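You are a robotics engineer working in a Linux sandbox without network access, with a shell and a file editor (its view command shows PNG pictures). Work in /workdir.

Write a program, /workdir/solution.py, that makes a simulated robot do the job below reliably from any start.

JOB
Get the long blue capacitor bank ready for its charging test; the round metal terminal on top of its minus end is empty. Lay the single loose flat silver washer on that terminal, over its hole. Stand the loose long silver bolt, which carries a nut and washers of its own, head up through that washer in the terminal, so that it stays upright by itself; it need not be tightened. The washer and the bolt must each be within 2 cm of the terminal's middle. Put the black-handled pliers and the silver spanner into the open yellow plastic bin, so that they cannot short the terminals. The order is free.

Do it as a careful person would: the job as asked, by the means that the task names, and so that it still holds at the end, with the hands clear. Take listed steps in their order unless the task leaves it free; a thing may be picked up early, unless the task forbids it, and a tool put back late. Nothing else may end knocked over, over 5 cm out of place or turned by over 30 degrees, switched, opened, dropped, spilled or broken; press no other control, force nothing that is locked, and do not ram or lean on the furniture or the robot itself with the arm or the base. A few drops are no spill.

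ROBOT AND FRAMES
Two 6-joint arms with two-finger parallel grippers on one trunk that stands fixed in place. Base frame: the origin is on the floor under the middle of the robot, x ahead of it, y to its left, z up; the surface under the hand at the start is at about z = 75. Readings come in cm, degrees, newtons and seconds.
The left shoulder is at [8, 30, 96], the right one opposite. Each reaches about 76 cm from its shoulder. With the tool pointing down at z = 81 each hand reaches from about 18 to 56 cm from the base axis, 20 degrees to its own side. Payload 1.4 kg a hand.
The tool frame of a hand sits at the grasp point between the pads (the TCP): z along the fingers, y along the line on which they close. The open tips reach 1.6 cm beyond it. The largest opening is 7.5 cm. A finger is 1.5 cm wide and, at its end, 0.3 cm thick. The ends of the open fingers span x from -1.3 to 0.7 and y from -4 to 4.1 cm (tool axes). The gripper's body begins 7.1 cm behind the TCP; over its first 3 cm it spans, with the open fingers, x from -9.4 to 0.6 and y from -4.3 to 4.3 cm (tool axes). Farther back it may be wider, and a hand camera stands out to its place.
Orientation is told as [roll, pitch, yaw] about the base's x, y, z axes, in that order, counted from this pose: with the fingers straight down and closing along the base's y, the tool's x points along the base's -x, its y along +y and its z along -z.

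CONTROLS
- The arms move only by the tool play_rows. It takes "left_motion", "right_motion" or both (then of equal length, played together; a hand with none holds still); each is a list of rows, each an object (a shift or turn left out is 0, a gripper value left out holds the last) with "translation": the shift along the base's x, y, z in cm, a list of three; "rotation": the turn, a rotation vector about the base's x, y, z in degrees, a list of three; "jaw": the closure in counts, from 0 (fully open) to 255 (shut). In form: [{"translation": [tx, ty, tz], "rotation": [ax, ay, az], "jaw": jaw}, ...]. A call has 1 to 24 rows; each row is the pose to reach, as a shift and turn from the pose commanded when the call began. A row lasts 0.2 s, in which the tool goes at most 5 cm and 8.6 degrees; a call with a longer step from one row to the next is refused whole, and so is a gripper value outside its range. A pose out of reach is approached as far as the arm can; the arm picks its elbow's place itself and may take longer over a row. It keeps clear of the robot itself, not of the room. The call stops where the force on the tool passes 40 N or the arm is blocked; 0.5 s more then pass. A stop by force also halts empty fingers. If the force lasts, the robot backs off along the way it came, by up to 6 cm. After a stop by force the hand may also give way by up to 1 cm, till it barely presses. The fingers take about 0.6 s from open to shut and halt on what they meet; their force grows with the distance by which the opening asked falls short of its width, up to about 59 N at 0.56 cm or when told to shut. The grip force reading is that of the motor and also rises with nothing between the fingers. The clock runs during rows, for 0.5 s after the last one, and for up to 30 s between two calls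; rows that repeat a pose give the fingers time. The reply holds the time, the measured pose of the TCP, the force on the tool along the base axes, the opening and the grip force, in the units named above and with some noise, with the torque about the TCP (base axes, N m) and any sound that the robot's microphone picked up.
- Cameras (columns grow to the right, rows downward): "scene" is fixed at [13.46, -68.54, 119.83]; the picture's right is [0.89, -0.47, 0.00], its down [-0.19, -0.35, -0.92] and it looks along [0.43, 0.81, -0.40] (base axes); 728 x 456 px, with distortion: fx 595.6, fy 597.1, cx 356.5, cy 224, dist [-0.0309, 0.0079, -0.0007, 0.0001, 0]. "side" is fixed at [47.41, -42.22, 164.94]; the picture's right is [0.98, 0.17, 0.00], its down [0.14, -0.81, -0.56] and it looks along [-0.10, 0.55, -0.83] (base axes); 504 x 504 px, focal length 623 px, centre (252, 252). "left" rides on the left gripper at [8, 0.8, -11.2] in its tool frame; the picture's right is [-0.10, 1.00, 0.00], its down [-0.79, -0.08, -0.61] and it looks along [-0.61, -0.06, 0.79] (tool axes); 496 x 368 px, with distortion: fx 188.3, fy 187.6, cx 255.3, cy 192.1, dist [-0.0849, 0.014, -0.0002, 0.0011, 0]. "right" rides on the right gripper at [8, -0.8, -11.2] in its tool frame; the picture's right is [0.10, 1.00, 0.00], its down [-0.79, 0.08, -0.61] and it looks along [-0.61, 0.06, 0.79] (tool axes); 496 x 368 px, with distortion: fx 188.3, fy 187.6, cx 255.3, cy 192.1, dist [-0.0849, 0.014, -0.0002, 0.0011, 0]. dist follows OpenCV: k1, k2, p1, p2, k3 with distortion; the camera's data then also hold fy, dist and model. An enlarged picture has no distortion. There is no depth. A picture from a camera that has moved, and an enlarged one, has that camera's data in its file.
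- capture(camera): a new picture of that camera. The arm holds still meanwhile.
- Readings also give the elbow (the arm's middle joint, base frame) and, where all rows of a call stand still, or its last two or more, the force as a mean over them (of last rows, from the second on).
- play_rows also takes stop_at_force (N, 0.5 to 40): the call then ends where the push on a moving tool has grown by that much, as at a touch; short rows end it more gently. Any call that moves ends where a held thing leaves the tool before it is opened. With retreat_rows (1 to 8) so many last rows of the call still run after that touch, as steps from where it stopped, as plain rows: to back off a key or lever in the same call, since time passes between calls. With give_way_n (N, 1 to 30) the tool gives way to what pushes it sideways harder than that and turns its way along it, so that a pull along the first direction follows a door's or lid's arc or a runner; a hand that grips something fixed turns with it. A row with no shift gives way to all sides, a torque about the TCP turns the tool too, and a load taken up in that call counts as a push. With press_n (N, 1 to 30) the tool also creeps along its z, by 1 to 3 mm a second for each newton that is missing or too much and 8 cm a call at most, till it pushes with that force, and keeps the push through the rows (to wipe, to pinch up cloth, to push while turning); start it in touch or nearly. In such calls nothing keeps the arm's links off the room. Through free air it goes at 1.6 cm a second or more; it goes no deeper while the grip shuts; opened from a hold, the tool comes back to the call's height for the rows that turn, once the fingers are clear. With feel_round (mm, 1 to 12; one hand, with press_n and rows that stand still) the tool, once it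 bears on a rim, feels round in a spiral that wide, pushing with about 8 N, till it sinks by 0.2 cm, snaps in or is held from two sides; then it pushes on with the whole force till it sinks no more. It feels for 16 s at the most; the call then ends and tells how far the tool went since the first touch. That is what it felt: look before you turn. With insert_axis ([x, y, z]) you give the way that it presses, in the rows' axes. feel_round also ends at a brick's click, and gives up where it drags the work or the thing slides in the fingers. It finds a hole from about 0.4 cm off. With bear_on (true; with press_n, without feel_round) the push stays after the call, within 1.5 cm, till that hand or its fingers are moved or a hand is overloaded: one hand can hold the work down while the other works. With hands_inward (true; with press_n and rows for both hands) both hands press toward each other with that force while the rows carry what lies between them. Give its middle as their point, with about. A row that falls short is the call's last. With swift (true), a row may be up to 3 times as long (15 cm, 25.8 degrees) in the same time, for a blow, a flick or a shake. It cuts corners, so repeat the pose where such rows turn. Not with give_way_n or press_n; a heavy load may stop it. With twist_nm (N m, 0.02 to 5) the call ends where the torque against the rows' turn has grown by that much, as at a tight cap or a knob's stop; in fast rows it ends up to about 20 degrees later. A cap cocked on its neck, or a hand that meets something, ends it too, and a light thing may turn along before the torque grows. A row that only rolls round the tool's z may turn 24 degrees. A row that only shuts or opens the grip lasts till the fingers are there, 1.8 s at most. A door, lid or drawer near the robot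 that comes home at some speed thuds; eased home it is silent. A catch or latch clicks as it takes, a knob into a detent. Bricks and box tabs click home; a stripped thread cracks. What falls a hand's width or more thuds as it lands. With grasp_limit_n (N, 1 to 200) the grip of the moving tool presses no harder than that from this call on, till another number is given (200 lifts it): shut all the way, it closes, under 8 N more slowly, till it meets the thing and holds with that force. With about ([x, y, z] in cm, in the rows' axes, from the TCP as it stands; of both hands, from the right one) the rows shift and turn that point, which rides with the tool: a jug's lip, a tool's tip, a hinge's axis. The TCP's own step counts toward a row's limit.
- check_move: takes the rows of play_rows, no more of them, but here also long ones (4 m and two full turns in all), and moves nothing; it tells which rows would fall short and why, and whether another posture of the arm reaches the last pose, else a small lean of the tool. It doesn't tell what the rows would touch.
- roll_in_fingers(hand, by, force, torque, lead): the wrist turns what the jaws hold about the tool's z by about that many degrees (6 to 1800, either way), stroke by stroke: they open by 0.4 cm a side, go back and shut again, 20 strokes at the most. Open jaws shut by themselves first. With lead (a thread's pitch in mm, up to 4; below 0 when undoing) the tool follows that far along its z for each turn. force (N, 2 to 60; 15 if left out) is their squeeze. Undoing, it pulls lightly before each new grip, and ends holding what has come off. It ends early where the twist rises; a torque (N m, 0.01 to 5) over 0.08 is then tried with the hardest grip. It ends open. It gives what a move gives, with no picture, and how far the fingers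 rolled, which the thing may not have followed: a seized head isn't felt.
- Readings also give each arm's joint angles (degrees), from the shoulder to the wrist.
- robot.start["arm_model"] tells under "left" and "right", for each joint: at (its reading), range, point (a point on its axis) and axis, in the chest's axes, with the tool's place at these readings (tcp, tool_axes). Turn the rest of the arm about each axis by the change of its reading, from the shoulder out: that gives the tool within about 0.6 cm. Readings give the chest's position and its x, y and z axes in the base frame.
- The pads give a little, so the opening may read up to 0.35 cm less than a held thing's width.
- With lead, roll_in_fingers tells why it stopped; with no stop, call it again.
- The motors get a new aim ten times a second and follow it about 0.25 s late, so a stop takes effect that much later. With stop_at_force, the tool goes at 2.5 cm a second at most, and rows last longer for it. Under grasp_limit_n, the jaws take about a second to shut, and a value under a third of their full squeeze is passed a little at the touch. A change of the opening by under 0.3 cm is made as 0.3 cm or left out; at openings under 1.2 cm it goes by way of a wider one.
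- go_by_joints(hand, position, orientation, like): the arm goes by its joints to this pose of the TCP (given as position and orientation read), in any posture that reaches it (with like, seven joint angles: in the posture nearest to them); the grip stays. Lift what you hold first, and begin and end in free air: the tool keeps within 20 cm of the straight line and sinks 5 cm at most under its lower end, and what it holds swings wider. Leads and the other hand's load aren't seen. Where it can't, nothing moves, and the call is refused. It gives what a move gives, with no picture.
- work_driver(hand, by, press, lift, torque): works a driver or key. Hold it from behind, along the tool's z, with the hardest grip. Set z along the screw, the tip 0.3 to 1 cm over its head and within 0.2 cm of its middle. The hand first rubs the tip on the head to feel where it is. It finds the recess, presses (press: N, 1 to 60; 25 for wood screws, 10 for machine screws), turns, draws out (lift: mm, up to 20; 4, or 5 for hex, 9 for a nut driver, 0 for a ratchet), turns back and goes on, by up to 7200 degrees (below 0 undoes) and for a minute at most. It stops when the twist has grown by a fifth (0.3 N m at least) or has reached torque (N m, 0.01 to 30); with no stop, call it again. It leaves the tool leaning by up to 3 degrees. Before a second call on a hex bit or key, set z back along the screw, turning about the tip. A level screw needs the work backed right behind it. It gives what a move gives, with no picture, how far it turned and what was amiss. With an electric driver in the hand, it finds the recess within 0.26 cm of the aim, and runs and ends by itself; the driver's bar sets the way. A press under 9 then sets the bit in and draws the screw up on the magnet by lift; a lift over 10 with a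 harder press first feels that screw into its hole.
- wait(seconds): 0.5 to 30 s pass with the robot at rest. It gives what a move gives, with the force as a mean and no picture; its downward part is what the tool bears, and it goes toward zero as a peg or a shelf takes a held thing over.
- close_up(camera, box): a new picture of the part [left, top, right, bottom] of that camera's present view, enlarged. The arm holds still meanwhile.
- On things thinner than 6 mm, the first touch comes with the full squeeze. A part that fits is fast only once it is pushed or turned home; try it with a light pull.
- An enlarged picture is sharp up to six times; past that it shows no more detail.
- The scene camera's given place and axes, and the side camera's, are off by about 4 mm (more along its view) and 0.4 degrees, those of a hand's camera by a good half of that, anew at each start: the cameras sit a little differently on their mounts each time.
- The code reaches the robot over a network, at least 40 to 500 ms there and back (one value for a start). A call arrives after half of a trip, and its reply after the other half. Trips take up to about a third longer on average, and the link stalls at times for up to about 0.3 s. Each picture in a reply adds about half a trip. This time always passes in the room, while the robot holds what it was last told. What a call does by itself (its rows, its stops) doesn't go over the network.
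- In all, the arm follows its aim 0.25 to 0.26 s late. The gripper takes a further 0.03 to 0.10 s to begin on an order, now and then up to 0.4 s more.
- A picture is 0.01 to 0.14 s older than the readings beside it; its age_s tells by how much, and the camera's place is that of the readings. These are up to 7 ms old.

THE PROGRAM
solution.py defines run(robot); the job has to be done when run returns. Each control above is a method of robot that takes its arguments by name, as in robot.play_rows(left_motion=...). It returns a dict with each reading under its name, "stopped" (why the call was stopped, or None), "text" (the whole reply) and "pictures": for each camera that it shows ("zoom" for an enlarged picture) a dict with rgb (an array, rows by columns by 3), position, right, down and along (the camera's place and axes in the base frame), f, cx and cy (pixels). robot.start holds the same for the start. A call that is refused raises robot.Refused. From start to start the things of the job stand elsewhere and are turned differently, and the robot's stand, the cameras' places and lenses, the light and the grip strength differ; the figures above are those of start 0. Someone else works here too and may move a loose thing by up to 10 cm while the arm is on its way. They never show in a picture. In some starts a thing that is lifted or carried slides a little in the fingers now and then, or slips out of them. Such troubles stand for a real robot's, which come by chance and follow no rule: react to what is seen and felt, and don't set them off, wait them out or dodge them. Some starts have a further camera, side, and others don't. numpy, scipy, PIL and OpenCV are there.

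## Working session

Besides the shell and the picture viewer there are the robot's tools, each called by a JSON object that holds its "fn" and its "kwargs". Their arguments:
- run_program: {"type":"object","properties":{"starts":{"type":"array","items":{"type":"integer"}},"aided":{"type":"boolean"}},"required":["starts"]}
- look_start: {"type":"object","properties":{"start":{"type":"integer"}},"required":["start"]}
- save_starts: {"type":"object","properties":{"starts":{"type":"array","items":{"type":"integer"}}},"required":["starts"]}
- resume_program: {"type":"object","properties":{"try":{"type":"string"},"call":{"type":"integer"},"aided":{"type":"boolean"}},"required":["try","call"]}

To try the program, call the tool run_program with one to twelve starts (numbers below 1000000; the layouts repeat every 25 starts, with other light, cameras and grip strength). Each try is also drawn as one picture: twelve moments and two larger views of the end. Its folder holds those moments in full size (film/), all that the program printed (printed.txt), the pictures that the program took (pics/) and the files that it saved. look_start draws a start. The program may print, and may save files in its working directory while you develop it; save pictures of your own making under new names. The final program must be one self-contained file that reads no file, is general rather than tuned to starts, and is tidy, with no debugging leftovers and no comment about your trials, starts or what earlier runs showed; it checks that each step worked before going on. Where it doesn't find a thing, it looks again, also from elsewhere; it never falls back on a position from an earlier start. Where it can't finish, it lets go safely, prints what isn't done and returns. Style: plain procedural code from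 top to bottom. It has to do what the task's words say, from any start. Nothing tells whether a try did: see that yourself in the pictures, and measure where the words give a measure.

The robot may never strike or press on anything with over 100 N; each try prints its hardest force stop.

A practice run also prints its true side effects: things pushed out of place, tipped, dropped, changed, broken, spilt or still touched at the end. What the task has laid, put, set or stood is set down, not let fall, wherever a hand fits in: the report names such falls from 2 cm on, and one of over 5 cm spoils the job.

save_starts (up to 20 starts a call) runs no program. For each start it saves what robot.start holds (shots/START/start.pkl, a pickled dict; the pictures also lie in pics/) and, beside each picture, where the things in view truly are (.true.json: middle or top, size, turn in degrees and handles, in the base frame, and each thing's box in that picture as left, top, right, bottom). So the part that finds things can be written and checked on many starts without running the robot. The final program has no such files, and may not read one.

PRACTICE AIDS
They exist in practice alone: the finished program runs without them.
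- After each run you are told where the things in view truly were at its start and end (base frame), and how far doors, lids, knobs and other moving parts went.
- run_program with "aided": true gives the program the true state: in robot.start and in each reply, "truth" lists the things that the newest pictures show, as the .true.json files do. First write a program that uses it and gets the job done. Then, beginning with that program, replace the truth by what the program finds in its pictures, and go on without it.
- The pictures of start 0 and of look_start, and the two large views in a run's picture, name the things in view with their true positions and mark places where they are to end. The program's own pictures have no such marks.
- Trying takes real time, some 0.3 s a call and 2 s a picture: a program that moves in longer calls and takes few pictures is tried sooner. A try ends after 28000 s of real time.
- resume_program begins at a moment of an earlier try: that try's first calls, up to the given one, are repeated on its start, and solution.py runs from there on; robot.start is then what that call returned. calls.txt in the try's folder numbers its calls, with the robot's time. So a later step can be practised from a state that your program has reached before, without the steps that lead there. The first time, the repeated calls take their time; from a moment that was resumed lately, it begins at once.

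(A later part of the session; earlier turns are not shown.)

View /workdir/pics/m.png

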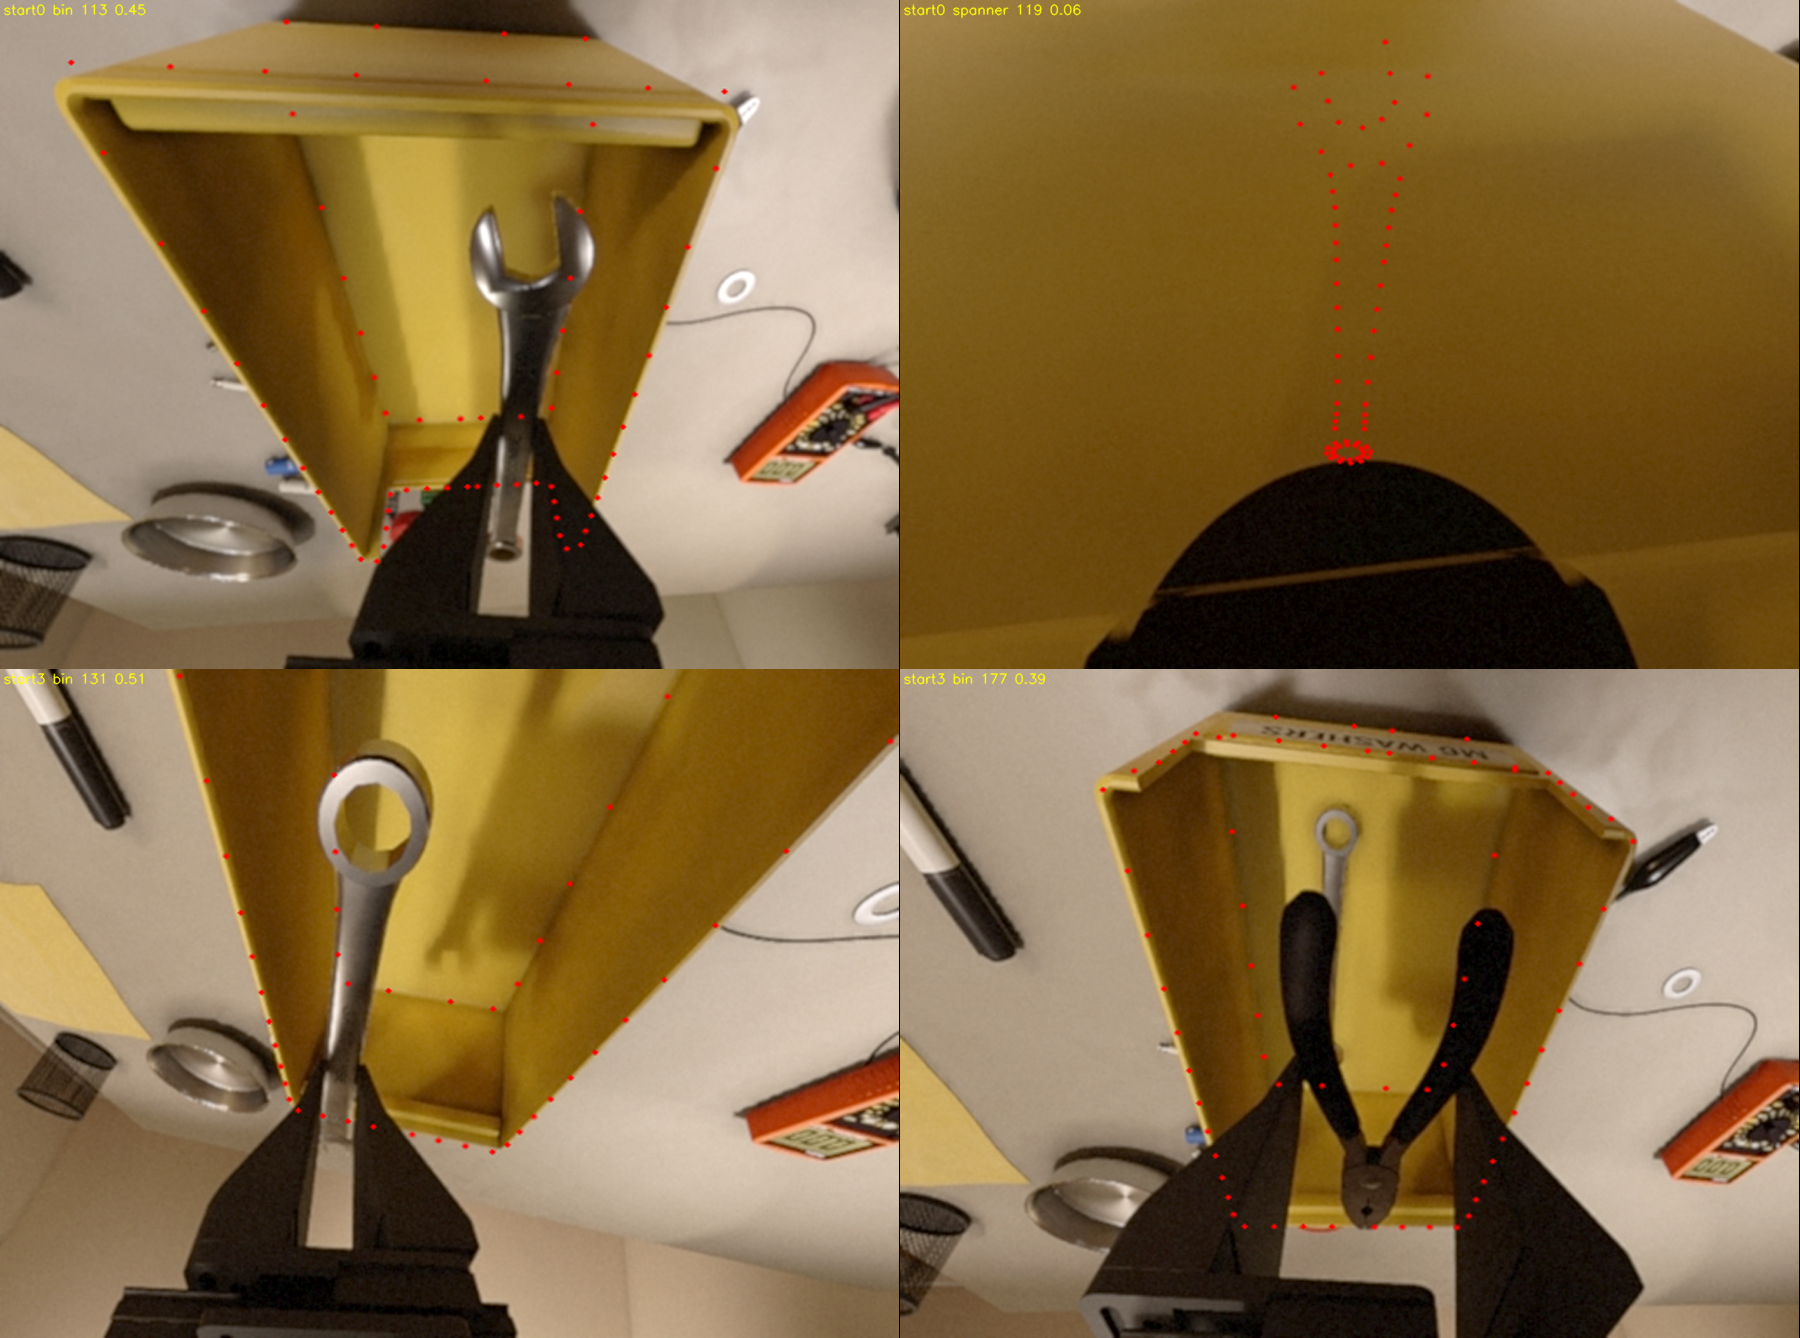

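```bash
cd /workdir && wc -l src/*.py dev/*.py && cat src/a_head.py src/b_arm.py
```

```text
    97 src/a_head.py
   202 src/b_arm.py
   184 src/c_cam.py
    88 src/d_fit.py
    89 src/e_things.py
    85 src/f_find.py
   136 src/g_plan.py
    53 src/h_room.py
   134 src/i_see.py
    45 dev/base.py
    70 dev/cal1.py
    57 dev/cal2.py
    44 dev/dbg.py
    32 dev/e1.py
    12 dev/e10.py
     8 dev/e11.py
    13 dev/e2.py
    30 dev/e3.py
    36 dev/e4.py
    46 dev/e5.py
    13 dev/e6.py
    57 dev/e7.py
    17 dev/e8.py
    23 dev/e9.py
     7 dev/f1.py
    10 dev/f2.py
    27 dev/fit.py
    33 dev/fittest.py
    34 dev/h.py
    29 dev/lib.py
    40 dev/mv.py
    32 dev/plantest.py
    16 dev/pnp0.py
    10 dev/reach.py
    17 dev/recal.py
    14 dev/rect.py
    39 dev/refine.py
    73 dev/sfm.py
    12 dev/v.py
  1964 total
"""Washer and bolt onto the bank's empty terminal; pliers and spanner into the bin.

Lengths are in cm and angles in degrees. A pose is a pair (position, rotation matrix), or a
pair of arrays of them. Poses are true ones, in the base frame, unless they are called "read".
"""
from types import SimpleNamespace

import cv2
import numpy as np
from scipy.optimize import least_squares
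from scipy.spatial.transform import Rotation

UP = np.array([0.0, 0.0, 1.0])
TOOL_DOWN = np.diag([-1.0, 1.0, -1.0])
JOINTS = [0, 1, 3, 4, 5, 6]                                 # the third reading is a dummy
JOINT_LAG = np.array([0.17, 0.6, 0.35, 0.4, 0.3, 0.3])      # how far friction holds a joint back
FULL_OPENING = 7.5
TIP = np.array([0.48, 0.0, 1.6])                            # the fingertips' corner toward the camera, tool frame
BENCH = 75.0
CRUISE = 99.0                                               # at this height a hand and its load clear everything
WASHER_HEIGHT = 0.25


class Failed(Exception):
    """A step could not be done."""


class NoWay(Failed):
    """No pose was found for something; nothing has moved."""


# ---------------------------------------------------------------- geometry

def turn(vector):
    return cv2.Rodrigues(np.radians(np.asarray(vector, float)))[0]


def turn_vector(rotation):
    return Rotation.from_matrix(rotation).as_rotvec(degrees=True)


def stacked(*parts):
    return np.stack(np.broadcast_arrays(*parts), axis=-1).astype(float)


def swung(yaw, pitch=0.0, roll=0.0):
    return Rotation.from_euler("ZYX", stacked(yaw, -pitch, roll), degrees=True).as_matrix()


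def attitude(yaw, pitch=0.0, roll=0.0):
    """Tool rotation; with pitch the fingers lean from straight down toward the heading yaw."""
    return swung(yaw, pitch, roll) @ TOOL_DOWN


def heading(yaw):
    return np.array([np.cos(np.radians(yaw)), np.sin(np.radians(yaw)), 0.0])


def bearing(vector):
    return np.degrees(np.arctan2(vector[1], vector[0]))


def unit(vector):
    return vector / np.linalg.norm(vector, axis=-1, keepdims=True)


def nearest_rotation(columns):
    u, _, v = np.linalg.svd(np.array(columns, float).T)
    return u @ v


def compose(outer, inner):
    return outer[0] + (outer[1] @ inner[0][..., None])[..., 0], outer[1] @ inner[1]


def invert(pose):
    back = pose[1].swapaxes(-1, -2)
    return -(back @ pose[0][..., None])[..., 0], back


def placed(pose, points):
    return pose[0][..., None, :] + np.asarray(points, float) @ pose[1].swapaxes(-1, -2)


def by_tip(point, rotation):
    """The tool pose that has the fingertips at a point."""
    return point - rotation @ TIP, rotation


def between(start, end, step, swing):
    """Poses from start (left out) to end on a straight line."""
    shift, vector = end[0] - start[0], turn_vector(end[1] @ start[1].T)
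    count = int(max(np.linalg.norm(shift) / step, np.linalg.norm(vector) / swing)) + 1
    return [(start[0] + shift * k / count, turn(vector * k / count) @ start[1])
            for k in range(1, count + 1)]


# ---------------------------------------------------------------- arms

def make_hand(robot, name):
    start = robot.start
    model = start["arm_model"][name]
    chest, axes = np.array(start["chest position"]), nearest_rotation(start["chest axes"])
    hand = SimpleNamespace(
        robot=robot, name=name, side=1 if name == "left" else -1, reading=start,
        home=np.array(model["at"])[JOINTS], limits=np.array(model["range"])[JOINTS],
        pivots=np.array(model["point"])[JOINTS] @ axes.T + chest,
        axes=unit(np.array(model["axis"])[JOINTS] @ axes.T),
        tcp=axes @ model["tcp"] + chest, tool=axes @ nearest_rotation(model["tool_axes"]),
        zeros=np.zeros(6), offsets=np.zeros(6), sag=np.zeros(6), base_shift=np.zeros(3),
        mount_shift=np.zeros(3), mount_turn=np.eye(3), load=None)
    wrist = hand.pivots[5] + hand.axes[5] * ((hand.pivots[4] - hand.pivots[5]) @ hand.axes[5])
    hand.wrist = hand.tool.T @ (wrist - hand.tcp)
    hand.links = np.linalg.norm(np.diff([*hand.pivots[1:4], wrist], axis=0), axis=1)
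    hand.zeros = hand.home - inverse(hand, (hand.tcp, hand.tool))
    hand.limits[2, 0] = hand.zeros[2] + 12                  # short of a straight elbow
    hand.aim = position, rotation = read_pose(hand)
    picture = start["pictures"][name]
    hand.lens = {key: picture[key] for key in ("f", "fy", "cx", "cy", "dist")}
    hand.frame = picture["rgb"].shape[1::-1]
    hand.camera = (rotation.T @ (picture["position"] - position), rotation.T @ picture_axes(picture))
    return hand


def read_pose(hand):
    angles = hand.reading[hand.name + "_orientation"]
    return (np.array(hand.reading[hand.name + "_position"], float),
            Rotation.from_euler("xyz", angles, degrees=True).as_matrix() @ TOOL_DOWN)


def read_joints(hand):
    return np.array(hand.reading[hand.name + "_joint angles"])[JOINTS]


def opening(hand):
    return hand.reading[hand.name + "_width"]


def forward(hand, joints):
    """Tool pose, and each joint's pivot and axis, at these joint angles."""
    rotation, shift, pivots, axes = np.eye(3), np.zeros(3), [], []
    for pivot, axis, angle in zip(hand.pivots, hand.axes, joints - hand.home):
        pivots.append(rotation @ pivot + shift)
        axes.append(rotation @ axis)
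        rotation = rotation @ turn(axis * angle)
        shift = pivots[-1] - rotation @ pivot
    return rotation @ hand.tcp + shift, rotation @ hand.tool, np.array(pivots), np.array(axes)


def inverse(hand, pose):
    """Joint angles for a pose, whatever their limits."""
    position, rotation = pose
    upper, fore, short = hand.links
    x, y, z = np.moveaxis(position + rotation @ hand.wrist - hand.pivots[0], -1, 0)
    swing = np.arctan2(y, x)
    outward, across = ((rotation[..., :2, :] * stacked(np.cos(angle), np.sin(angle))[..., None]).sum(-2)
                       for angle in (swing, swing + np.pi / 2))
    lean = np.arctan2(outward[..., 2], -rotation[..., 2, 2])
    shoulder = hand.pivots[1] - hand.pivots[0]
    out = np.hypot(x, y) - np.hypot(*shoulder[:2]) - short * np.sin(lean)
    up = z - shoulder[2] + short * np.cos(lean)
    bend = np.arccos(np.clip((out ** 2 + up ** 2 - upper ** 2 - fore ** 2) / (2 * upper * fore), -1, 1))
    lift = np.arctan2(out, up) - np.arctan2(fore * np.sin(bend), upper + fore * np.cos(bend))
    return hand.zeros + np.degrees(stacked(
        -hand.side * swing, lift, bend, -lean - lift - bend,
        hand.side * np.arcsin(across[..., 2]), -hand.side * np.arctan2(across[..., 0], across[..., 1])))


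def pose_error(hand, joints):
    """Shift and turn from the read pose of the tool to its true pose at these joint readings."""
    position, rotation, pivots, axes = forward(hand, joints)
    hand_weight = position + rotation @ [-4.4, 0, -14]
    load = np.cross(hand_weight - pivots, axes)[:, 2] / 40
    true_position, true_rotation = forward(hand, joints + hand.offsets + hand.sag * load)[:2]
    return true_position + hand.base_shift - position, true_rotation @ rotation.T


def to_true(hand, pose, joints):
    shift, rotation = pose_error(hand, joints)
    return pose[0] + shift, rotation @ pose[1]


def rough_joints(hand, pose):
    """The joint readings, within a degree, at which the tool truly has a pose."""
    return inverse(hand, (pose[0] - hand.base_shift, pose[1])) - hand.offsets


def to_read(hand, pose):
    """The read pose at which the tool truly has this pose."""
    joints = rough_joints(hand, pose)
    for _ in range(2):
        shift, rotation = pose_error(hand, joints)
        read = (pose[0] - shift, rotation.T @ pose[1])
        joints = inverse(hand, read)
    return read


def reach_margin(hand, pose):
    """Degrees left to the nearest joint limit at a pose; negative where it is out of reach."""
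    joints = rough_joints(hand, pose)
    return np.minimum(joints - hand.limits[:, 0], hand.limits[:, 1] - joints).min(-1)


def raised(hand, pose, rise):
    """The pose higher up, leaned away from the shoulder as far as wrist and elbow need it there."""
    position = pose[0] + rise * UP
    across = unit(np.cross(position - hand.pivots[0], UP))
    lean = np.zeros_like(across[..., :1])
    for step in (16, 16, 8, 4, 2, 1, 0.5, 0):
        rotation = Rotation.from_rotvec(across * (lean + step), degrees=True).as_matrix() @ pose[1]
        joints = rough_joints(hand, (position, rotation))
        short = (joints[..., 3:4] > hand.limits[3, 1] - 5) | (joints[..., 2:3] < hand.limits[2, 0] + 8)
        lean += step * short
    return position, rotation


def tool_pose(hand):
    return to_true(hand, read_pose(hand), read_joints(hand))


def aimed_pose(hand):
    return to_true(hand, hand.aim, inverse(hand, hand.aim))


def play(hand, poses, jaw=None, **options):
    """Sends read poses as rows."""
    for first in range(0, len(poses), 24):
        rows = [{"translation": (position - hand.aim[0]).tolist(),
                 "rotation": turn_vector(rotation @ hand.aim[1].T).tolist(),
                 **({} if jaw is None else {"jaw": jaw})}
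                for position, rotation in poses[first:first + 24]]
        hand.reading = hand.robot.play_rows(**{hand.name + "_motion": rows}, **options)
        if hand.reading["stopped"] or "out of reach" in hand.reading["text"]:
            hand.aim = read_pose(hand)
            raise Failed(f"the {hand.name} arm stopped: {hand.reading['stopped'] or 'out of reach'}")
        hand.aim = poses[first + len(rows) - 1]


def move(hand, *waypoints, step=3.0, **options):
    """Goes on straight lines through true poses."""
    poses = [hand.aim]
    for waypoint in waypoints:
        if reach_margin(hand, waypoint) < -1:
            raise NoWay(f"a pose is out of the {hand.name} arm's reach")
        poses += between(poses[-1], to_read(hand, waypoint), step, min(7.0, 3 * step))
    play(hand, poses[1:] + poses[-1:], **options)


def climb(hand, pose, height):
    """Poses from this one straight up to a height."""
    rise = max(height - pose[0][2], 0)
    return [pose] + [raised(hand, pose, part) for part in np.linspace(0, rise, int(np.ceil(rise / 2.5)) + 1)[1:]]


def travel(hand, goal, height=CRUISE, step=3.0):
    """Goes up to a height, across by the joints, and down to the goal."""
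    up, down = climb(hand, aimed_pose(hand), height), climb(hand, goal, height)[::-1]
    across = [forward(hand, joints)[:2] for joints in np.linspace(inverse(hand, up[-1]), inverse(hand, down[0]), 6)]
    across = [raised(hand, pose, max(height - pose[0][2], 0)) for pose in across[1:-1]]
    move(hand, *up[1:], *across, *down, step=step)


def come_to_rest(hand):
    for _ in range(8):
        before = read_pose(hand)[0]
        hand.reading = hand.robot.wait(seconds=0.5)
        if np.linalg.norm(read_pose(hand)[0] - before) < 0.04:
            return


def settle(hand, pose, point=TIP, tolerance=(0.06, 0.12), tries=6):
    """Goes to a pose and nudges the joints past their friction till a point of the tool is in its place.

    The tolerances are sideways and in height. Returns what is left of the way.
    """
    move(hand, pose, step=1.0)
    read, push, before = hand.aim, JOINT_LAG, None
    goal = inverse(hand, read)
    for attempt in range(tries + 1):
        position, rotation = read_pose(hand)
        left = read[0] + read[1] @ point - position - rotation @ point
        if attempt == tries or (np.hypot(*left[:2]) < tolerance[0] and abs(left[2]) < tolerance[1]):
            return left
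        behind = goal - inverse(hand, (position, rotation))
        if attempt:
            stuck = (behind * before > 0) & (np.abs(behind) > 0.08)
            push = np.clip(push * np.where(stuck, 1.2, 0.85), 0.6 * JOINT_LAG, 2 * JOINT_LAG)
        before = behind
        beyond = forward(hand, goal + np.sign(behind) * push * (np.abs(behind) > 0.08))[:2]
        play(hand, between(read, beyond, 1.0, 3.0) + [beyond, read])


def set_jaw(hand, width, force=200):
    """Opens or shuts the fingers to a width, pressing no harder than the force."""
    jaw = int(round(255 * (1 - width / FULL_OPENING)))
    play(hand, [hand.aim] * 4, jaw=jaw, grasp_limit_n=force)
    return opening(hand)
```

```bash
cd /workdir && cat src/c_cam.py src/d_fit.py
```

```text
# ---------------------------------------------------------------- cameras

def picture_axes(picture):
    return nearest_rotation([picture["right"], picture["down"], picture["along"]])


def make_view(picture):
    return SimpleNamespace(
        rgb=picture["rgb"], position=np.array(picture["position"], float), axes=picture_axes(picture),
        focal=np.array([picture["f"], picture.get("fy", picture["f"])]),
        centre=np.array([picture["cx"], picture["cy"]]) - 0.5, dist=np.array(picture.get("dist", np.zeros(5))),
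        hand=None)


def camera_pose(hand, tool):
    mount = TIP + hand.mount_turn @ (hand.camera[0] + hand.mount_shift - TIP)
    return tool[0] + tool[1] @ mount, tool[1] @ hand.mount_turn @ hand.camera[1]


def place_view(view):
    """Gives a hand camera's view the true poses of the tool and of the camera."""
    view.tool = to_true(view.hand, view.read, view.joints)
    view.position, view.axes = camera_pose(view.hand, view.tool)


def hand_view(hand, picture):
    view = make_view(picture)
    rotation = view.axes @ hand.camera[1].T
    view.hand, view.joints, view.opening = hand, read_joints(hand), opening(hand)
    view.read = (view.position - rotation @ hand.camera[0], rotation)
    place_view(view)
    return view


def look(hand, target=None, radius=0.0):
    """A picture from the hand's camera: the whole view, or enlarged to a radius round a target."""
    come_to_rest(hand)
    if target is None:
        return hand_view(hand, hand.robot.capture(camera=hand.name)["pictures"][hand.name])
    position, axes = camera_pose(hand, tool_pose(hand))
    whole = SimpleNamespace(
        position=position, axes=axes, focal=np.array([hand.lens["f"], hand.lens["fy"]]),
        centre=np.array([hand.lens["cx"], hand.lens["cy"]]), dist=np.array(hand.lens["dist"]))
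    frame = np.array(hand.frame, float)
    height = hand.lens["f"] * radius / np.linalg.norm(target - whole.position)
    half = frame / frame[1] * np.clip(height, frame[1] / 12, frame[1] / 2.05)
    middle = np.clip(project(whole, target), half, frame - half)
    box = [int(round(edge)) for edge in (*(middle - half), *(middle + half))]
    return hand_view(hand, hand.robot.close_up(camera=hand.name, box=box)["pictures"]["zoom"])


def project(view, points):
    """Pixels of points; those behind the camera or far outside its view land far off the picture."""
    local = (points - view.position) @ view.axes
    plane = local[..., :2] / np.maximum(local[..., 2:], 1e-3)
    if view.dist.any():
        k1, k2, p1, p2 = view.dist[:4]
        plane = np.clip(plane, -3, 3)
        x, y = plane[..., 0], plane[..., 1]
        r2 = x * x + y * y
        gain = 1 + k1 * r2 + k2 * r2 * r2
        plane = np.stack([x * gain + 2 * p1 * x * y + p2 * (r2 + 2 * x * x),
                          y * gain + 2 * p2 * x * y + p1 * (r2 + 2 * y * y)], axis=-1)
    return np.clip(plane * view.focal + view.centre, -9999, 9999)


def sight_lines(view, pixels):
    """Directions of pixels in the camera's own axes, scaled to a depth of one."""
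    plane = (np.asarray(pixels, float).reshape(-1, 1, 2) - view.centre) / view.focal
    plane = cv2.undistortPointsIter(plane, np.eye(3), view.dist, None, None, (3, 30, 1e-9))
    return np.c_[plane.reshape(-1, 2), np.ones(len(plane))]


def at_height(view, pixels, height):
    lines = sight_lines(view, pixels) @ view.axes.T
    return view.position + lines * (height - view.position[2]) / lines[:, 2:]


# ---------------------------------------------------------------- calibration

# Finger sections in the tool frame: z, x of the edge away from the camera, thickness.
FINGER = np.array([[1.6, -0.62, 0.3], [0.2, -1.8, 0.55], [-1.8, -3.6, 1.2], [-3.7, -5.8, 1.9], [-5.5, -9.2, 2.6]])


def own_hand_mask(view):
    """255 where a hand camera sees the room, 0 where it sees its own gripper."""
    mask = np.full(view.rgb.shape[:2], 255, np.uint8)
    if view.hand is None:
        return mask
    parts = [[(x, y, z) for x in (-9.4, 0.6) for y in (-6.0, 6.0) for z in (-6.3, -10.5)],
             [(x, y, z) for x in (-7.5, -1.0) for y in (-3.5, 3.5) for z in (-10.0, -17.0)]]
    for side in (-1, 1):
        corners = [[(x, side * (view.opening / 2 + y), z) for x in (back, TIP[0] + 0.04) for y in (-0.04, thick + 0.05)]
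                   for z, back, thick in FINGER + [0.04, 0, 0]]
        parts += [upper + lower for upper, lower in zip(corners, corners[1:])]
    for part in parts:
        pixels = project(view, view.tool[0] + np.array(part) @ view.tool[1].T)
        cv2.fillConvexPoly(mask, cv2.convexHull(np.int32(pixels)), 0)
    return cv2.erode(mask, np.ones((5, 5), np.uint8))


def feature_matches(views):
    """Rows of: both views' numbers, both sight lines, and the match's uncertainty in pixels."""
    sift, features, rows = cv2.SIFT_create(contrastThreshold=0.02, enable_precise_upscale=True), [], []
    for view in views:
        grey = (255 * (cv2.cvtColor(view.rgb, cv2.COLOR_RGB2GRAY) / 255) ** 0.6).astype(np.uint8)
        points, words = sift.detectAndCompute(grey, own_hand_mask(view))
        features.append((sight_lines(view, [point.pt for point in points]),
                         np.sqrt(words / words.sum(1, keepdims=True)), np.array([point.size for point in points])))
    for i, (lines_i, words_i, sizes_i) in enumerate(features):
        for j, (lines_j, words_j, sizes_j) in enumerate(features[:i]):
            likeness = words_i @ words_j.T
            best, ranked = likeness.argmax(1), np.sort(likeness, axis=1)
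            clear = 1 - ranked[:, -1] < 0.5 * (1 - ranked[:, -2])
            a = np.flatnonzero(clear & (likeness.argmax(0)[best] == np.arange(len(best))))
            if len(a) >= 12:
                b = best[a]
                rows.append(np.c_[[i] * len(a), [j] * len(a), lines_i[a], lines_j[b],
                                  0.3 + 0.025 * (sizes_i[a] + sizes_j[b])])
    return np.vstack(rows) if rows else np.zeros((0, 9))


def calibrate(hands, views):
    """Finds the joint offsets, sag and camera mounts with which the views' sight lines meet."""
    matches = feature_matches(views)
    first, second = matches[:, 0].astype(int), matches[:, 1].astype(int)

    def apply(values):
        for hand, own in zip(hands, values.reshape(len(hands), -1)):
            hand.offsets = own[:6] * [0.5, 0.7, 0.8, 3, 3, 3]
            hand.sag = np.r_[0, [0.42, 0.78, 2.3, 1.6] + own[6:10] * [0.15, 0.3, 0.5, 0.4], 0]
            hand.mount_turn = turn(0.2 * own[10:13])
            hand.base_shift = np.zeros(3)
            hand.base_shift = 0.25 * own[13:16] - pose_error(hand, hand.home)[0]
        for view in views:
            place_view(view)

    def misses(values):
        apply(values)
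        positions, axes = np.array([view.position for view in views]), np.array([view.axes for view in views])
        a = np.einsum("nij,nj->ni", axes[first], matches[:, 2:5])
        b = np.einsum("nij,nj->ni", axes[second], matches[:, 5:8])
        base = positions[second] - positions[first]
        across_a, across_b = np.cross(base, a), np.cross(base, b)
        spread = np.sqrt((across_a ** 2).sum(1) + (across_b ** 2).sum(1))
        return (across_a * b).sum(1) / spread * views[0].focal[0] / matches[:, 8]

    def residuals(values, scale):
        miss = misses(values)
        return np.r_[np.sign(miss) * scale * np.sqrt(np.log1p((miss / scale) ** 2)) / 2, values]

    values = np.zeros(16 * len(hands))
    for scale, tolerance in ((10, 1e-2), (3, 1e-3), (1, 1e-5)):
        values = least_squares(residuals, values, args=(scale,), ftol=tolerance).x
    met = np.abs(misses(values)) < 1.5
    owner = np.array([hands.index(view.hand) for view in views])
    return [int((met & (owner[first] == k) & (owner[second] == k)).sum()) for k in range(len(hands))]


# Survey poses of the left hand (x, y, z, yaw, pitch, roll); the right hand's are mirrored.
SURVEY = [(30, 30, 100, 0, 0, 0), (30, 19, 100, -10, 0, 0), (27, 7, 100, -25, 3, 0), (32, 12, 100, -55, 8, 0),
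          (37, 19, 101, -30, 14, 10), (44, 18, 99, -15, 36, 0), (43, 7, 102, -15, 26, -8), (37, 9, 100, 18, 15, 0),
          (32, 14, 100, 45, 8, 0), (26, 22, 98, 12, 14, 0)]


def survey(hand):
    """Pictures of the bench from many sides. On the way, measures where the camera sits on the hand."""
    side, views, tips = hand.side, [], []
    for number, (x, y, z, yaw, pitch, roll) in enumerate(SURVEY):
        move(hand, (np.array([x, side * y, z], float), attitude(side * yaw, pitch, side * roll)), step=4.0)
        views.append(look(hand))
        if number in (2, 5, 6):
            tips.append(look(hand, views[-1].tool[0], 4.0))
    hand.mount_shift, share = fit_outline(tips, fingertip_outline, np.zeros(3), [0.25] * 3, masked=False)
    if share < 0.4:
        raise Failed(f"the {hand.name} camera does not show the fingertips")
    park(hand)
    return views


def park(hand):
    travel(hand, (np.array([28.0, hand.side * 32, 101.0]), attitude(0, 10)), step=4.0)


# ---------------------------------------------------------------- outlines

def edge_field(rgb, blur=1.2):
    """For each pixel, how clear an edge is there, as a vector at twice the angle of its normal."""
    shade = cv2.GaussianBlur(np.sqrt(rgb.astype(np.float32) + 4), (0, 0), blur)
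    dx, dy = cv2.Sobel(shade, cv2.CV_32F, 1, 0), cv2.Sobel(shade, cv2.CV_32F, 0, 1)
    field = np.dstack([(dx * dx - dy * dy).sum(2), 2 * (dx * dy).sum(2)])
    strength = np.sqrt(np.linalg.norm(field, axis=2)) + 1e-4
    ridge = cv2.morphologyEx(strength, cv2.MORPH_TOPHAT, np.ones((9, 9), np.uint8)) + 1e-4
    peak = cv2.dilate(ridge, np.ones((5, 5), np.uint8))
    grain = max(np.percentile(strength, 40), 0.15)
    return field * ((ridge / strength) ** 2 / (peak * np.hypot(peak, 8 * grain)))[..., None]


def strokes(*lines):
    """The short strokes, as pairs of points, that make up some lines of points."""
    return np.concatenate([np.stack([line[:-1], line[1:]], axis=1) for line in lines])


def polyline(corners, counts):
    corners = np.array(corners, float)
    return np.vstack([np.linspace(a, b, count, endpoint=False)
                      for a, b, count in zip(corners, corners[1:], np.resize(counts, len(corners) - 1))] + [corners[-1:]])


def arc(view, centre, axis, radius, start=-180, end=180):
    """Part of a circle; its angles count from the side that faces the camera."""
    across = unit(np.cross(axis, view.position - centre))
    angles = np.radians(np.linspace(start, end, (end - start) // 8 + 1))[:, None]
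    return centre + radius * (np.cos(angles) * np.cross(across, axis) + np.sin(angles) * across)


def flanks(view, start, end, radius, count):
    """The two lines that bound a rod in a view."""
    across = radius * unit(np.cross(end - start, view.position - start))
    return [np.linspace(start, end, count) + side * across for side in (-1, 1)]


def outline_pixels(view, outline):
    """Middles of an outline's strokes in a view, and their normals in the form of an edge field.

    Strokes that look very short there count for less.
    """
    ends = project(view, outline)
    x, y = (ends[:, 1] - ends[:, 0] + 1e-6).T
    weights = np.minimum(np.hypot(x, y), 8)
    return ends.mean(1), np.c_[y * y - x * x, -2 * x * y] * (weights / weights.mean() / (x * x + y * y))[:, None]


def sample(field, pixels):
    return cv2.remap(field, np.float32(pixels), None, cv2.INTER_LINEAR)


def fit_outline(views, outline, start, spread, masked=True):
    """Searches round the start for the values with which outline(values, view) lies on the views' edges.

    Returns them, and the share of the visible outline that finds an edge.
    """
    random = np.random.default_rng(0)
    masks = [np.float32(own_hand_mask(view) > 0 if masked else np.ones(view.rgb.shape[:2])) for view in views]
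    fields = [edge_field(view.rgb) * mask[..., None] for view, mask in zip(views, masks)]
    start, steps = np.array(start, float), np.diag(np.array(spread, float))
    crowd, leader = random.normal(size=(12000, len(start))), np.zeros(len(start))
    for blur in (3.0, 2.5, 2.0, 1.5, 1.0, 0.7, 0.4, 0.2):
        scores, stiffness = -0.001 * (crowd ** 2).sum(1), 4 * np.eye(len(start))
        for view, field in zip(views, fields):
            values = start + leader @ steps
            pixels, normals = outline_pixels(view, outline(values, view))
            slopes = np.array([project(view, outline(values + step / 10, view)).mean(1) - pixels for step in steps]) * 10
            soft = cv2.GaussianBlur(field, (0, 0), blur) * np.hypot(1, blur / 1.2) if blur > 0.8 else field
            found = sample(soft, pixels + np.tensordot(crowd - leader, slopes, 1))
            scores += found.reshape(len(crowd), -1) @ normals.ravel() / len(pixels) / len(views)
            angles = np.arctan2(normals[:, 1], normals[:, 0]) / 2
            across = slopes[..., 0] * np.cos(angles) + slopes[..., 1] * np.sin(angles)
            stiffness += across @ across.T / len(pixels) / len(views) / blur ** 2
        best = crowd[np.argsort(-scores)[:30]]
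        leader = best[0]
        crowd = np.repeat(best, 80, axis=0)
        crowd += random.multivariate_normal(0 * leader, np.linalg.inv(stiffness), len(crowd))
        crowd[::80] = best
    values, found, seen = start + np.median(best, axis=0) @ steps, 0, 0
    for view, field, mask in zip(views, fields, masks):
        pixels, normals = outline_pixels(view, outline(values, view))
        found += (sample(field, pixels[None])[0] * normals).sum()
        seen += max(sample(mask, pixels[None])[0] @ np.hypot(*normals.T), len(pixels) / 3)
    return values, found / seen
```

```bash
cd /workdir && cat src/e_things.py src/f_find.py
```

```text
# ---------------------------------------------------------------- things

def fingertip_outline(shift, view):
    lines = [polyline([(0.47, 0.31, 1.45), (0.48, 0.53, 0.2)], 16), polyline([(0.48, 0.12, 1.6), (0.48, 0.23, 1.6)], 6),
             polyline([(0.2, 0.01, 1.58), (-0.62, 0.01, 1.6), (-1.38, 0.0, 0.7)], 8)]
    lines = [(line + [0, view.opening / 2, 0]) * [1, side, 1] for line in lines for side in (-1, 1)]
    return view.tool[0] + (strokes(*lines) - shift) @ view.tool[1].T


# A thing's place is given by seven values: its origin, the two slopes of its upright axis, its heading
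# and, for the pliers, by how much their handles are pressed together.

def values_pose(values):
    axis = unit(np.r_[values[3:5], 1.0])
    ahead = unit(np.cross(heading(values[5] + 90), axis))
    return values[:3], np.c_[ahead, np.cross(axis, ahead), axis]


def pose_values(pose, shut):
    position, rotation = pose
    return np.r_[position, rotation[:2, 2] / rotation[2, 2], bearing(rotation[:, 0]), shut]


def mirrored(*lines):
    return [line * [1, side, 1] for line in lines for side in (-1, 1)]


def washer_outline(values, view):
    """The origin is the middle of its top face."""
    top, axis = values[:3], values_pose(values)[1][:, 2]
    rounded, low = top - 0.025 * axis, top - WASHER_HEIGHT * axis
    return strokes(arc(view, top, axis, 1.19, 88, 272), arc(view, rounded, axis, 1.187, -72, 72),
                   arc(view, low, axis, 1.203, -88, 88), arc(view, top, axis, 0.621, -88, 88),
                   arc(view, rounded, axis, 0.634, 112, 248), arc(view, low, axis, 0.624, 132, 228))


def terminal_outline(values, view):
    """The origin is the mouth of its hole."""
    top, axis = values[:3], values_pose(values)[1][:, 2]
    return strokes(arc(view, top, axis, 1.033, -96, 96), arc(view, top, axis, 1.04, 96, 264),
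                   arc(view, top - 0.062 * axis, axis, 1.101, -96, 96),
                   arc(view, top, axis, 0.41, -88, 88), arc(view, top, axis, 0.4, 92, 268))


def bolt_outline(values, view):
    """The origin is its tip; it heads toward a flat of its head."""
    tip, rotation = pose = values_pose(values)
    axis = rotation[:, 2]
    hexagon = placed(pose, [0.7 * heading(30 + 60 * k) + 6.71 * UP for k in range(7)])
    return np.concatenate([
        strokes(arc(view, tip + 0.92 * axis, axis, 1.35, -136, 136), arc(view, tip + 0.66 * axis, axis, 1.35, -48, 48),
                *flanks(view, tip + 2.4 * axis, tip + 4.8 * axis, 0.38, 12),
                arc(view, tip + 6.16 * axis, axis, 0.875, -96, 96), polyline(hexagon, 4)),
        strokes(arc(view, tip + 6.8 * axis, axis, 0.525))[::2]])


def ring(x, z, radius, start=-180, end=180):
    return np.array([[x, 0, z] + radius * heading(angle) for angle in range(start, end + 1, 15)])


PLIERS_HALF = strokes(
    polyline([(4.85, -0.5, 0.22), (4.2, -0.82, 0.22), (3.2, -1.12, 0.23), (1.75, -1.26, 0.38), (0.6, -1.23, 0.44)], 4),
    polyline([(-0.7, 1.2, 0.25), (-1.8, 1.12, 0.35), (-2.85, 1.51, 0.07), (-3.7, 1.9, 0.03), (-5.7, 2.61, 0.08),
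              (-7.7, 3.08, 0.08), (-9.2, 3.2, 0), (-10.7, 3.13, -0.08), (-11.37, 2.73, -0.2), (-11.47, 2.12, -0.1),
              (-10.7, 1.82, -0.13), (-9.2, 1.96, 0), (-7.7, 1.85, 0.09), (-5.7, 1.39, 0), (-3.7, 0.78, -0.15),
              (-3.05, 0.6, 0), (-1.25, 0.29, 0.2)], 4), ring(0, 0.5, 1.15, 90, 180), ring(0, 0.5, 0.5, 0, 180))
SPANNER_LINES = strokes(
    *mirrored(polyline([(-6.2, 0.66, 0), (-4.5, 0.58, 0), (0, 0.6, 0), (3, 0.68, 0), (4.7, 0.72, 0), (6, 0.89, 0)], 6)),
    ring(-7.55, 0.37, 1.02), ring(-7.55, 0.37, 0.72), ring(7.42, 0.1, 1.45, 75, 300) + [0, 0.18, 0],
    polyline([(8.3, 1.12, 0.1), (6.98, 0.8, 0.1), (6.85, 0, 0.1), (7.3, -0.56, 0.1), (8.65, -0.18, 0.1)], [5, 3, 3, 5]))
BIN_LINES = strokes(*mirrored(
    polyline([(11.5, 0, 6.9), (11.5, 6, 6.9), (11.5, 6, 12.5), (11.5, 7.2, 12.5), (-11.5, 7.2, 12.5), (-11.5, 0, 12.5)],
             [8, 8, 2, 24, 8]),
    polyline([(11.2, 0, 0), (11.2, 6.9, 0), (-11.2, 6.9, 0), (-11.2, 0, 0)], [4, 12, 4])))


def pliers_outline(values, view):
    """The origin is their pivot; they head toward their jaws."""
    return placed(values_pose(values), np.concatenate(mirrored(PLIERS_HALF @ turn([0, 0, values[6] / 2]).T)))


def spanner_outline(values, view):
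    """The origin is the middle of its shank; it heads toward its open end."""
    return placed(values_pose(values), SPANNER_LINES)


def bin_outline(values, view):
    """The origin is the middle of its foot; it heads toward its low front."""
    return placed(values_pose(values), BIN_LINES)


# ---------------------------------------------------------------- searching the bench

PLAN_CORNER, PLAN_SIZE = np.array([16.0, -50.0]), (58, 115)     # the part of the bench that is searched


def plan_pixels(view, height, scale):
    """Where the cells of a plan of the bench, at a height, lie in a view."""
    cells = np.moveaxis(np.mgrid[:PLAN_SIZE[0] + 1, :PLAN_SIZE[1] + 1], 0, -1) + PLAN_CORNER
    pixels = np.float32(project(view, np.dstack([cells, np.full(cells.shape[:2], height)])))
    rows, columns = np.float32(np.mgrid[:PLAN_SIZE[0] * scale, :PLAN_SIZE[1] * scale] / scale)
    return cv2.remap(pixels, columns, rows, cv2.INTER_LINEAR)


def yellow(rgb):
    red, green, blue = np.moveaxis(cv2.blur(rgb, (3, 3)) + 2.0, -1, 0)
    return (blue < 0.5 * green) & (green > 0.4 * red + 1.2 * np.minimum(blue, 0.2 * red)) & (green < 1.15 * red)


def blue(rgb):
    red, green, blue = np.moveaxis(cv2.blur(rgb, (3, 3)) + 2.0, -1, 0)
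    return (blue > 1.3 * red) & (blue > 1.15 * green)


def footprint(views, colour, size):
    """The likeliest place of an upright block of a colour and size, as (score, values)."""
    layers = [np.dstack([colour(view.rgb) * own_hand_mask(view), own_hand_mask(view)]) for view in views]
    solid = 1.0
    for level in np.linspace(1.0, size[2] - 1.0, 4):
        votes = sum(sample(layer, plan_pixels(view, BENCH + level, 2)) / 255 for view, layer in zip(views, layers))
        solid = np.minimum(solid, votes[..., 0] / (votes[..., 1] + 0.5))
    cells, places = np.moveaxis(np.mgrid[-46:47, -46:47], 0, -1) / 2, []
    for angle in range(0, 180, 2):
        outside = (np.abs(cells @ turn([0, 0, angle])[:2, :2]) - np.array(size[:2]) / 2).max(2)
        body, margin = np.clip(0.5 - 2 * outside, 0, 1), (outside > 0.5) & (outside < 3)
        scores = cv2.filter2D(solid ** 2, -1, body / body.sum() - margin / margin.sum(), borderType=cv2.BORDER_REPLICATE)
        cell = np.unravel_index(scores.argmax(), scores.shape)
        places.append((scores[cell], np.r_[np.array(cell) / 2 + PLAN_CORNER, BENCH, 0, 0, angle, 0]))
    return max(places, key=lambda place: place[0])


def plan_edges(views, height, scale):
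    """The edges that the views agree on in a level plane."""
    total, weights = 0, 0.5
    for view in views:
        pixels = plan_pixels(view, height, scale)
        weight = sample(np.float32(cv2.erode(own_hand_mask(view), None, borderValue=0) > 0), pixels)
        detail = np.abs(np.linalg.det(np.stack(np.gradient(pixels, axis=(0, 1)), axis=-1)))
        weight *= np.minimum(detail, 1.5)
        if height < BENCH + 3:
            weight *= 1 - sample(np.float32(yellow(view.rgb) | blue(view.rgb)), pixels)
        total = total + edge_field(sample(view.rgb, pixels), 0.8) * weight[..., None]
        weights = weights + weight
    return cv2.GaussianBlur(total / weights[..., None], (0, 0), 0.8)


def search(views, thing, scale=6):
    """The likeliest places of a thing in some views, best first, as (score, values)."""
    overhead = SimpleNamespace(position=np.array([-300.0, 0.0, 1000.0]))
    fields, best, best_heading = {}, -1, 0
    for angle in thing.headings:
        lines = thing.outline(np.array([0, 0, thing.height, 0, 0, angle, 0], float), overhead)
        lines = lines[np.abs(lines[:, 0, 2] - lines[:, 1, 2]) < 0.15]
        x, y = (lines[:, 1, :2] - lines[:, 0, :2]).T
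        normals = np.c_[x * x - y * y, -2 * x * y] / np.hypot(x, y)[:, None]
        levels, scores = np.round(lines[:, 0, 2] / 3), 0
        for level in set(levels):
            own = levels == level
            if level not in fields:
                field = plan_edges(views, BENCH + lines[own, :, 2].mean(), scale)
                fields[level] = *cv2.split(field), (field ** 2).sum(2)
            half = int(np.abs(lines[own, :, :2]).max() * scale) + scale
            stencil = np.zeros((2 * half + 1, 2 * half + 1, 3), np.float32)
            cells = np.rint(np.linspace(*lines[own, :, :2].swapaxes(0, 1), 9)[1::2] * scale).astype(int) + half
            np.add.at(stencil[..., :2], (cells[..., 0], cells[..., 1]), normals[own] / 4)
            stencil[..., 2] = cv2.dilate(np.float32(stencil.any(2)), cv2.getStructuringElement(cv2.MORPH_ELLIPSE, (9, 9)))
            sums = [cv2.filter2D(fields[level][k], -1, stencil[..., k]) for k in range(3)]
            scores += (sums[0] + sums[1]) / np.sqrt(sums[2] / stencil[..., 2].sum() + 0.05 ** 2)
        scores /= np.hypot(x, y).sum()
        best_heading, best = np.where(scores > best, angle, best_heading), np.maximum(scores, best)
    peaks = np.argwhere(best == cv2.dilate(best, np.ones((2 * scale + 1,) * 2, np.uint8)))
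    peaks = sorted(map(tuple, peaks), key=lambda cell: -best[cell])[:5]
    return [(best[cell], np.r_[np.array(cell) / scale + PLAN_CORNER, BENCH + thing.height, 0, 0, best_heading[cell], 0])
            for cell in peaks]
```

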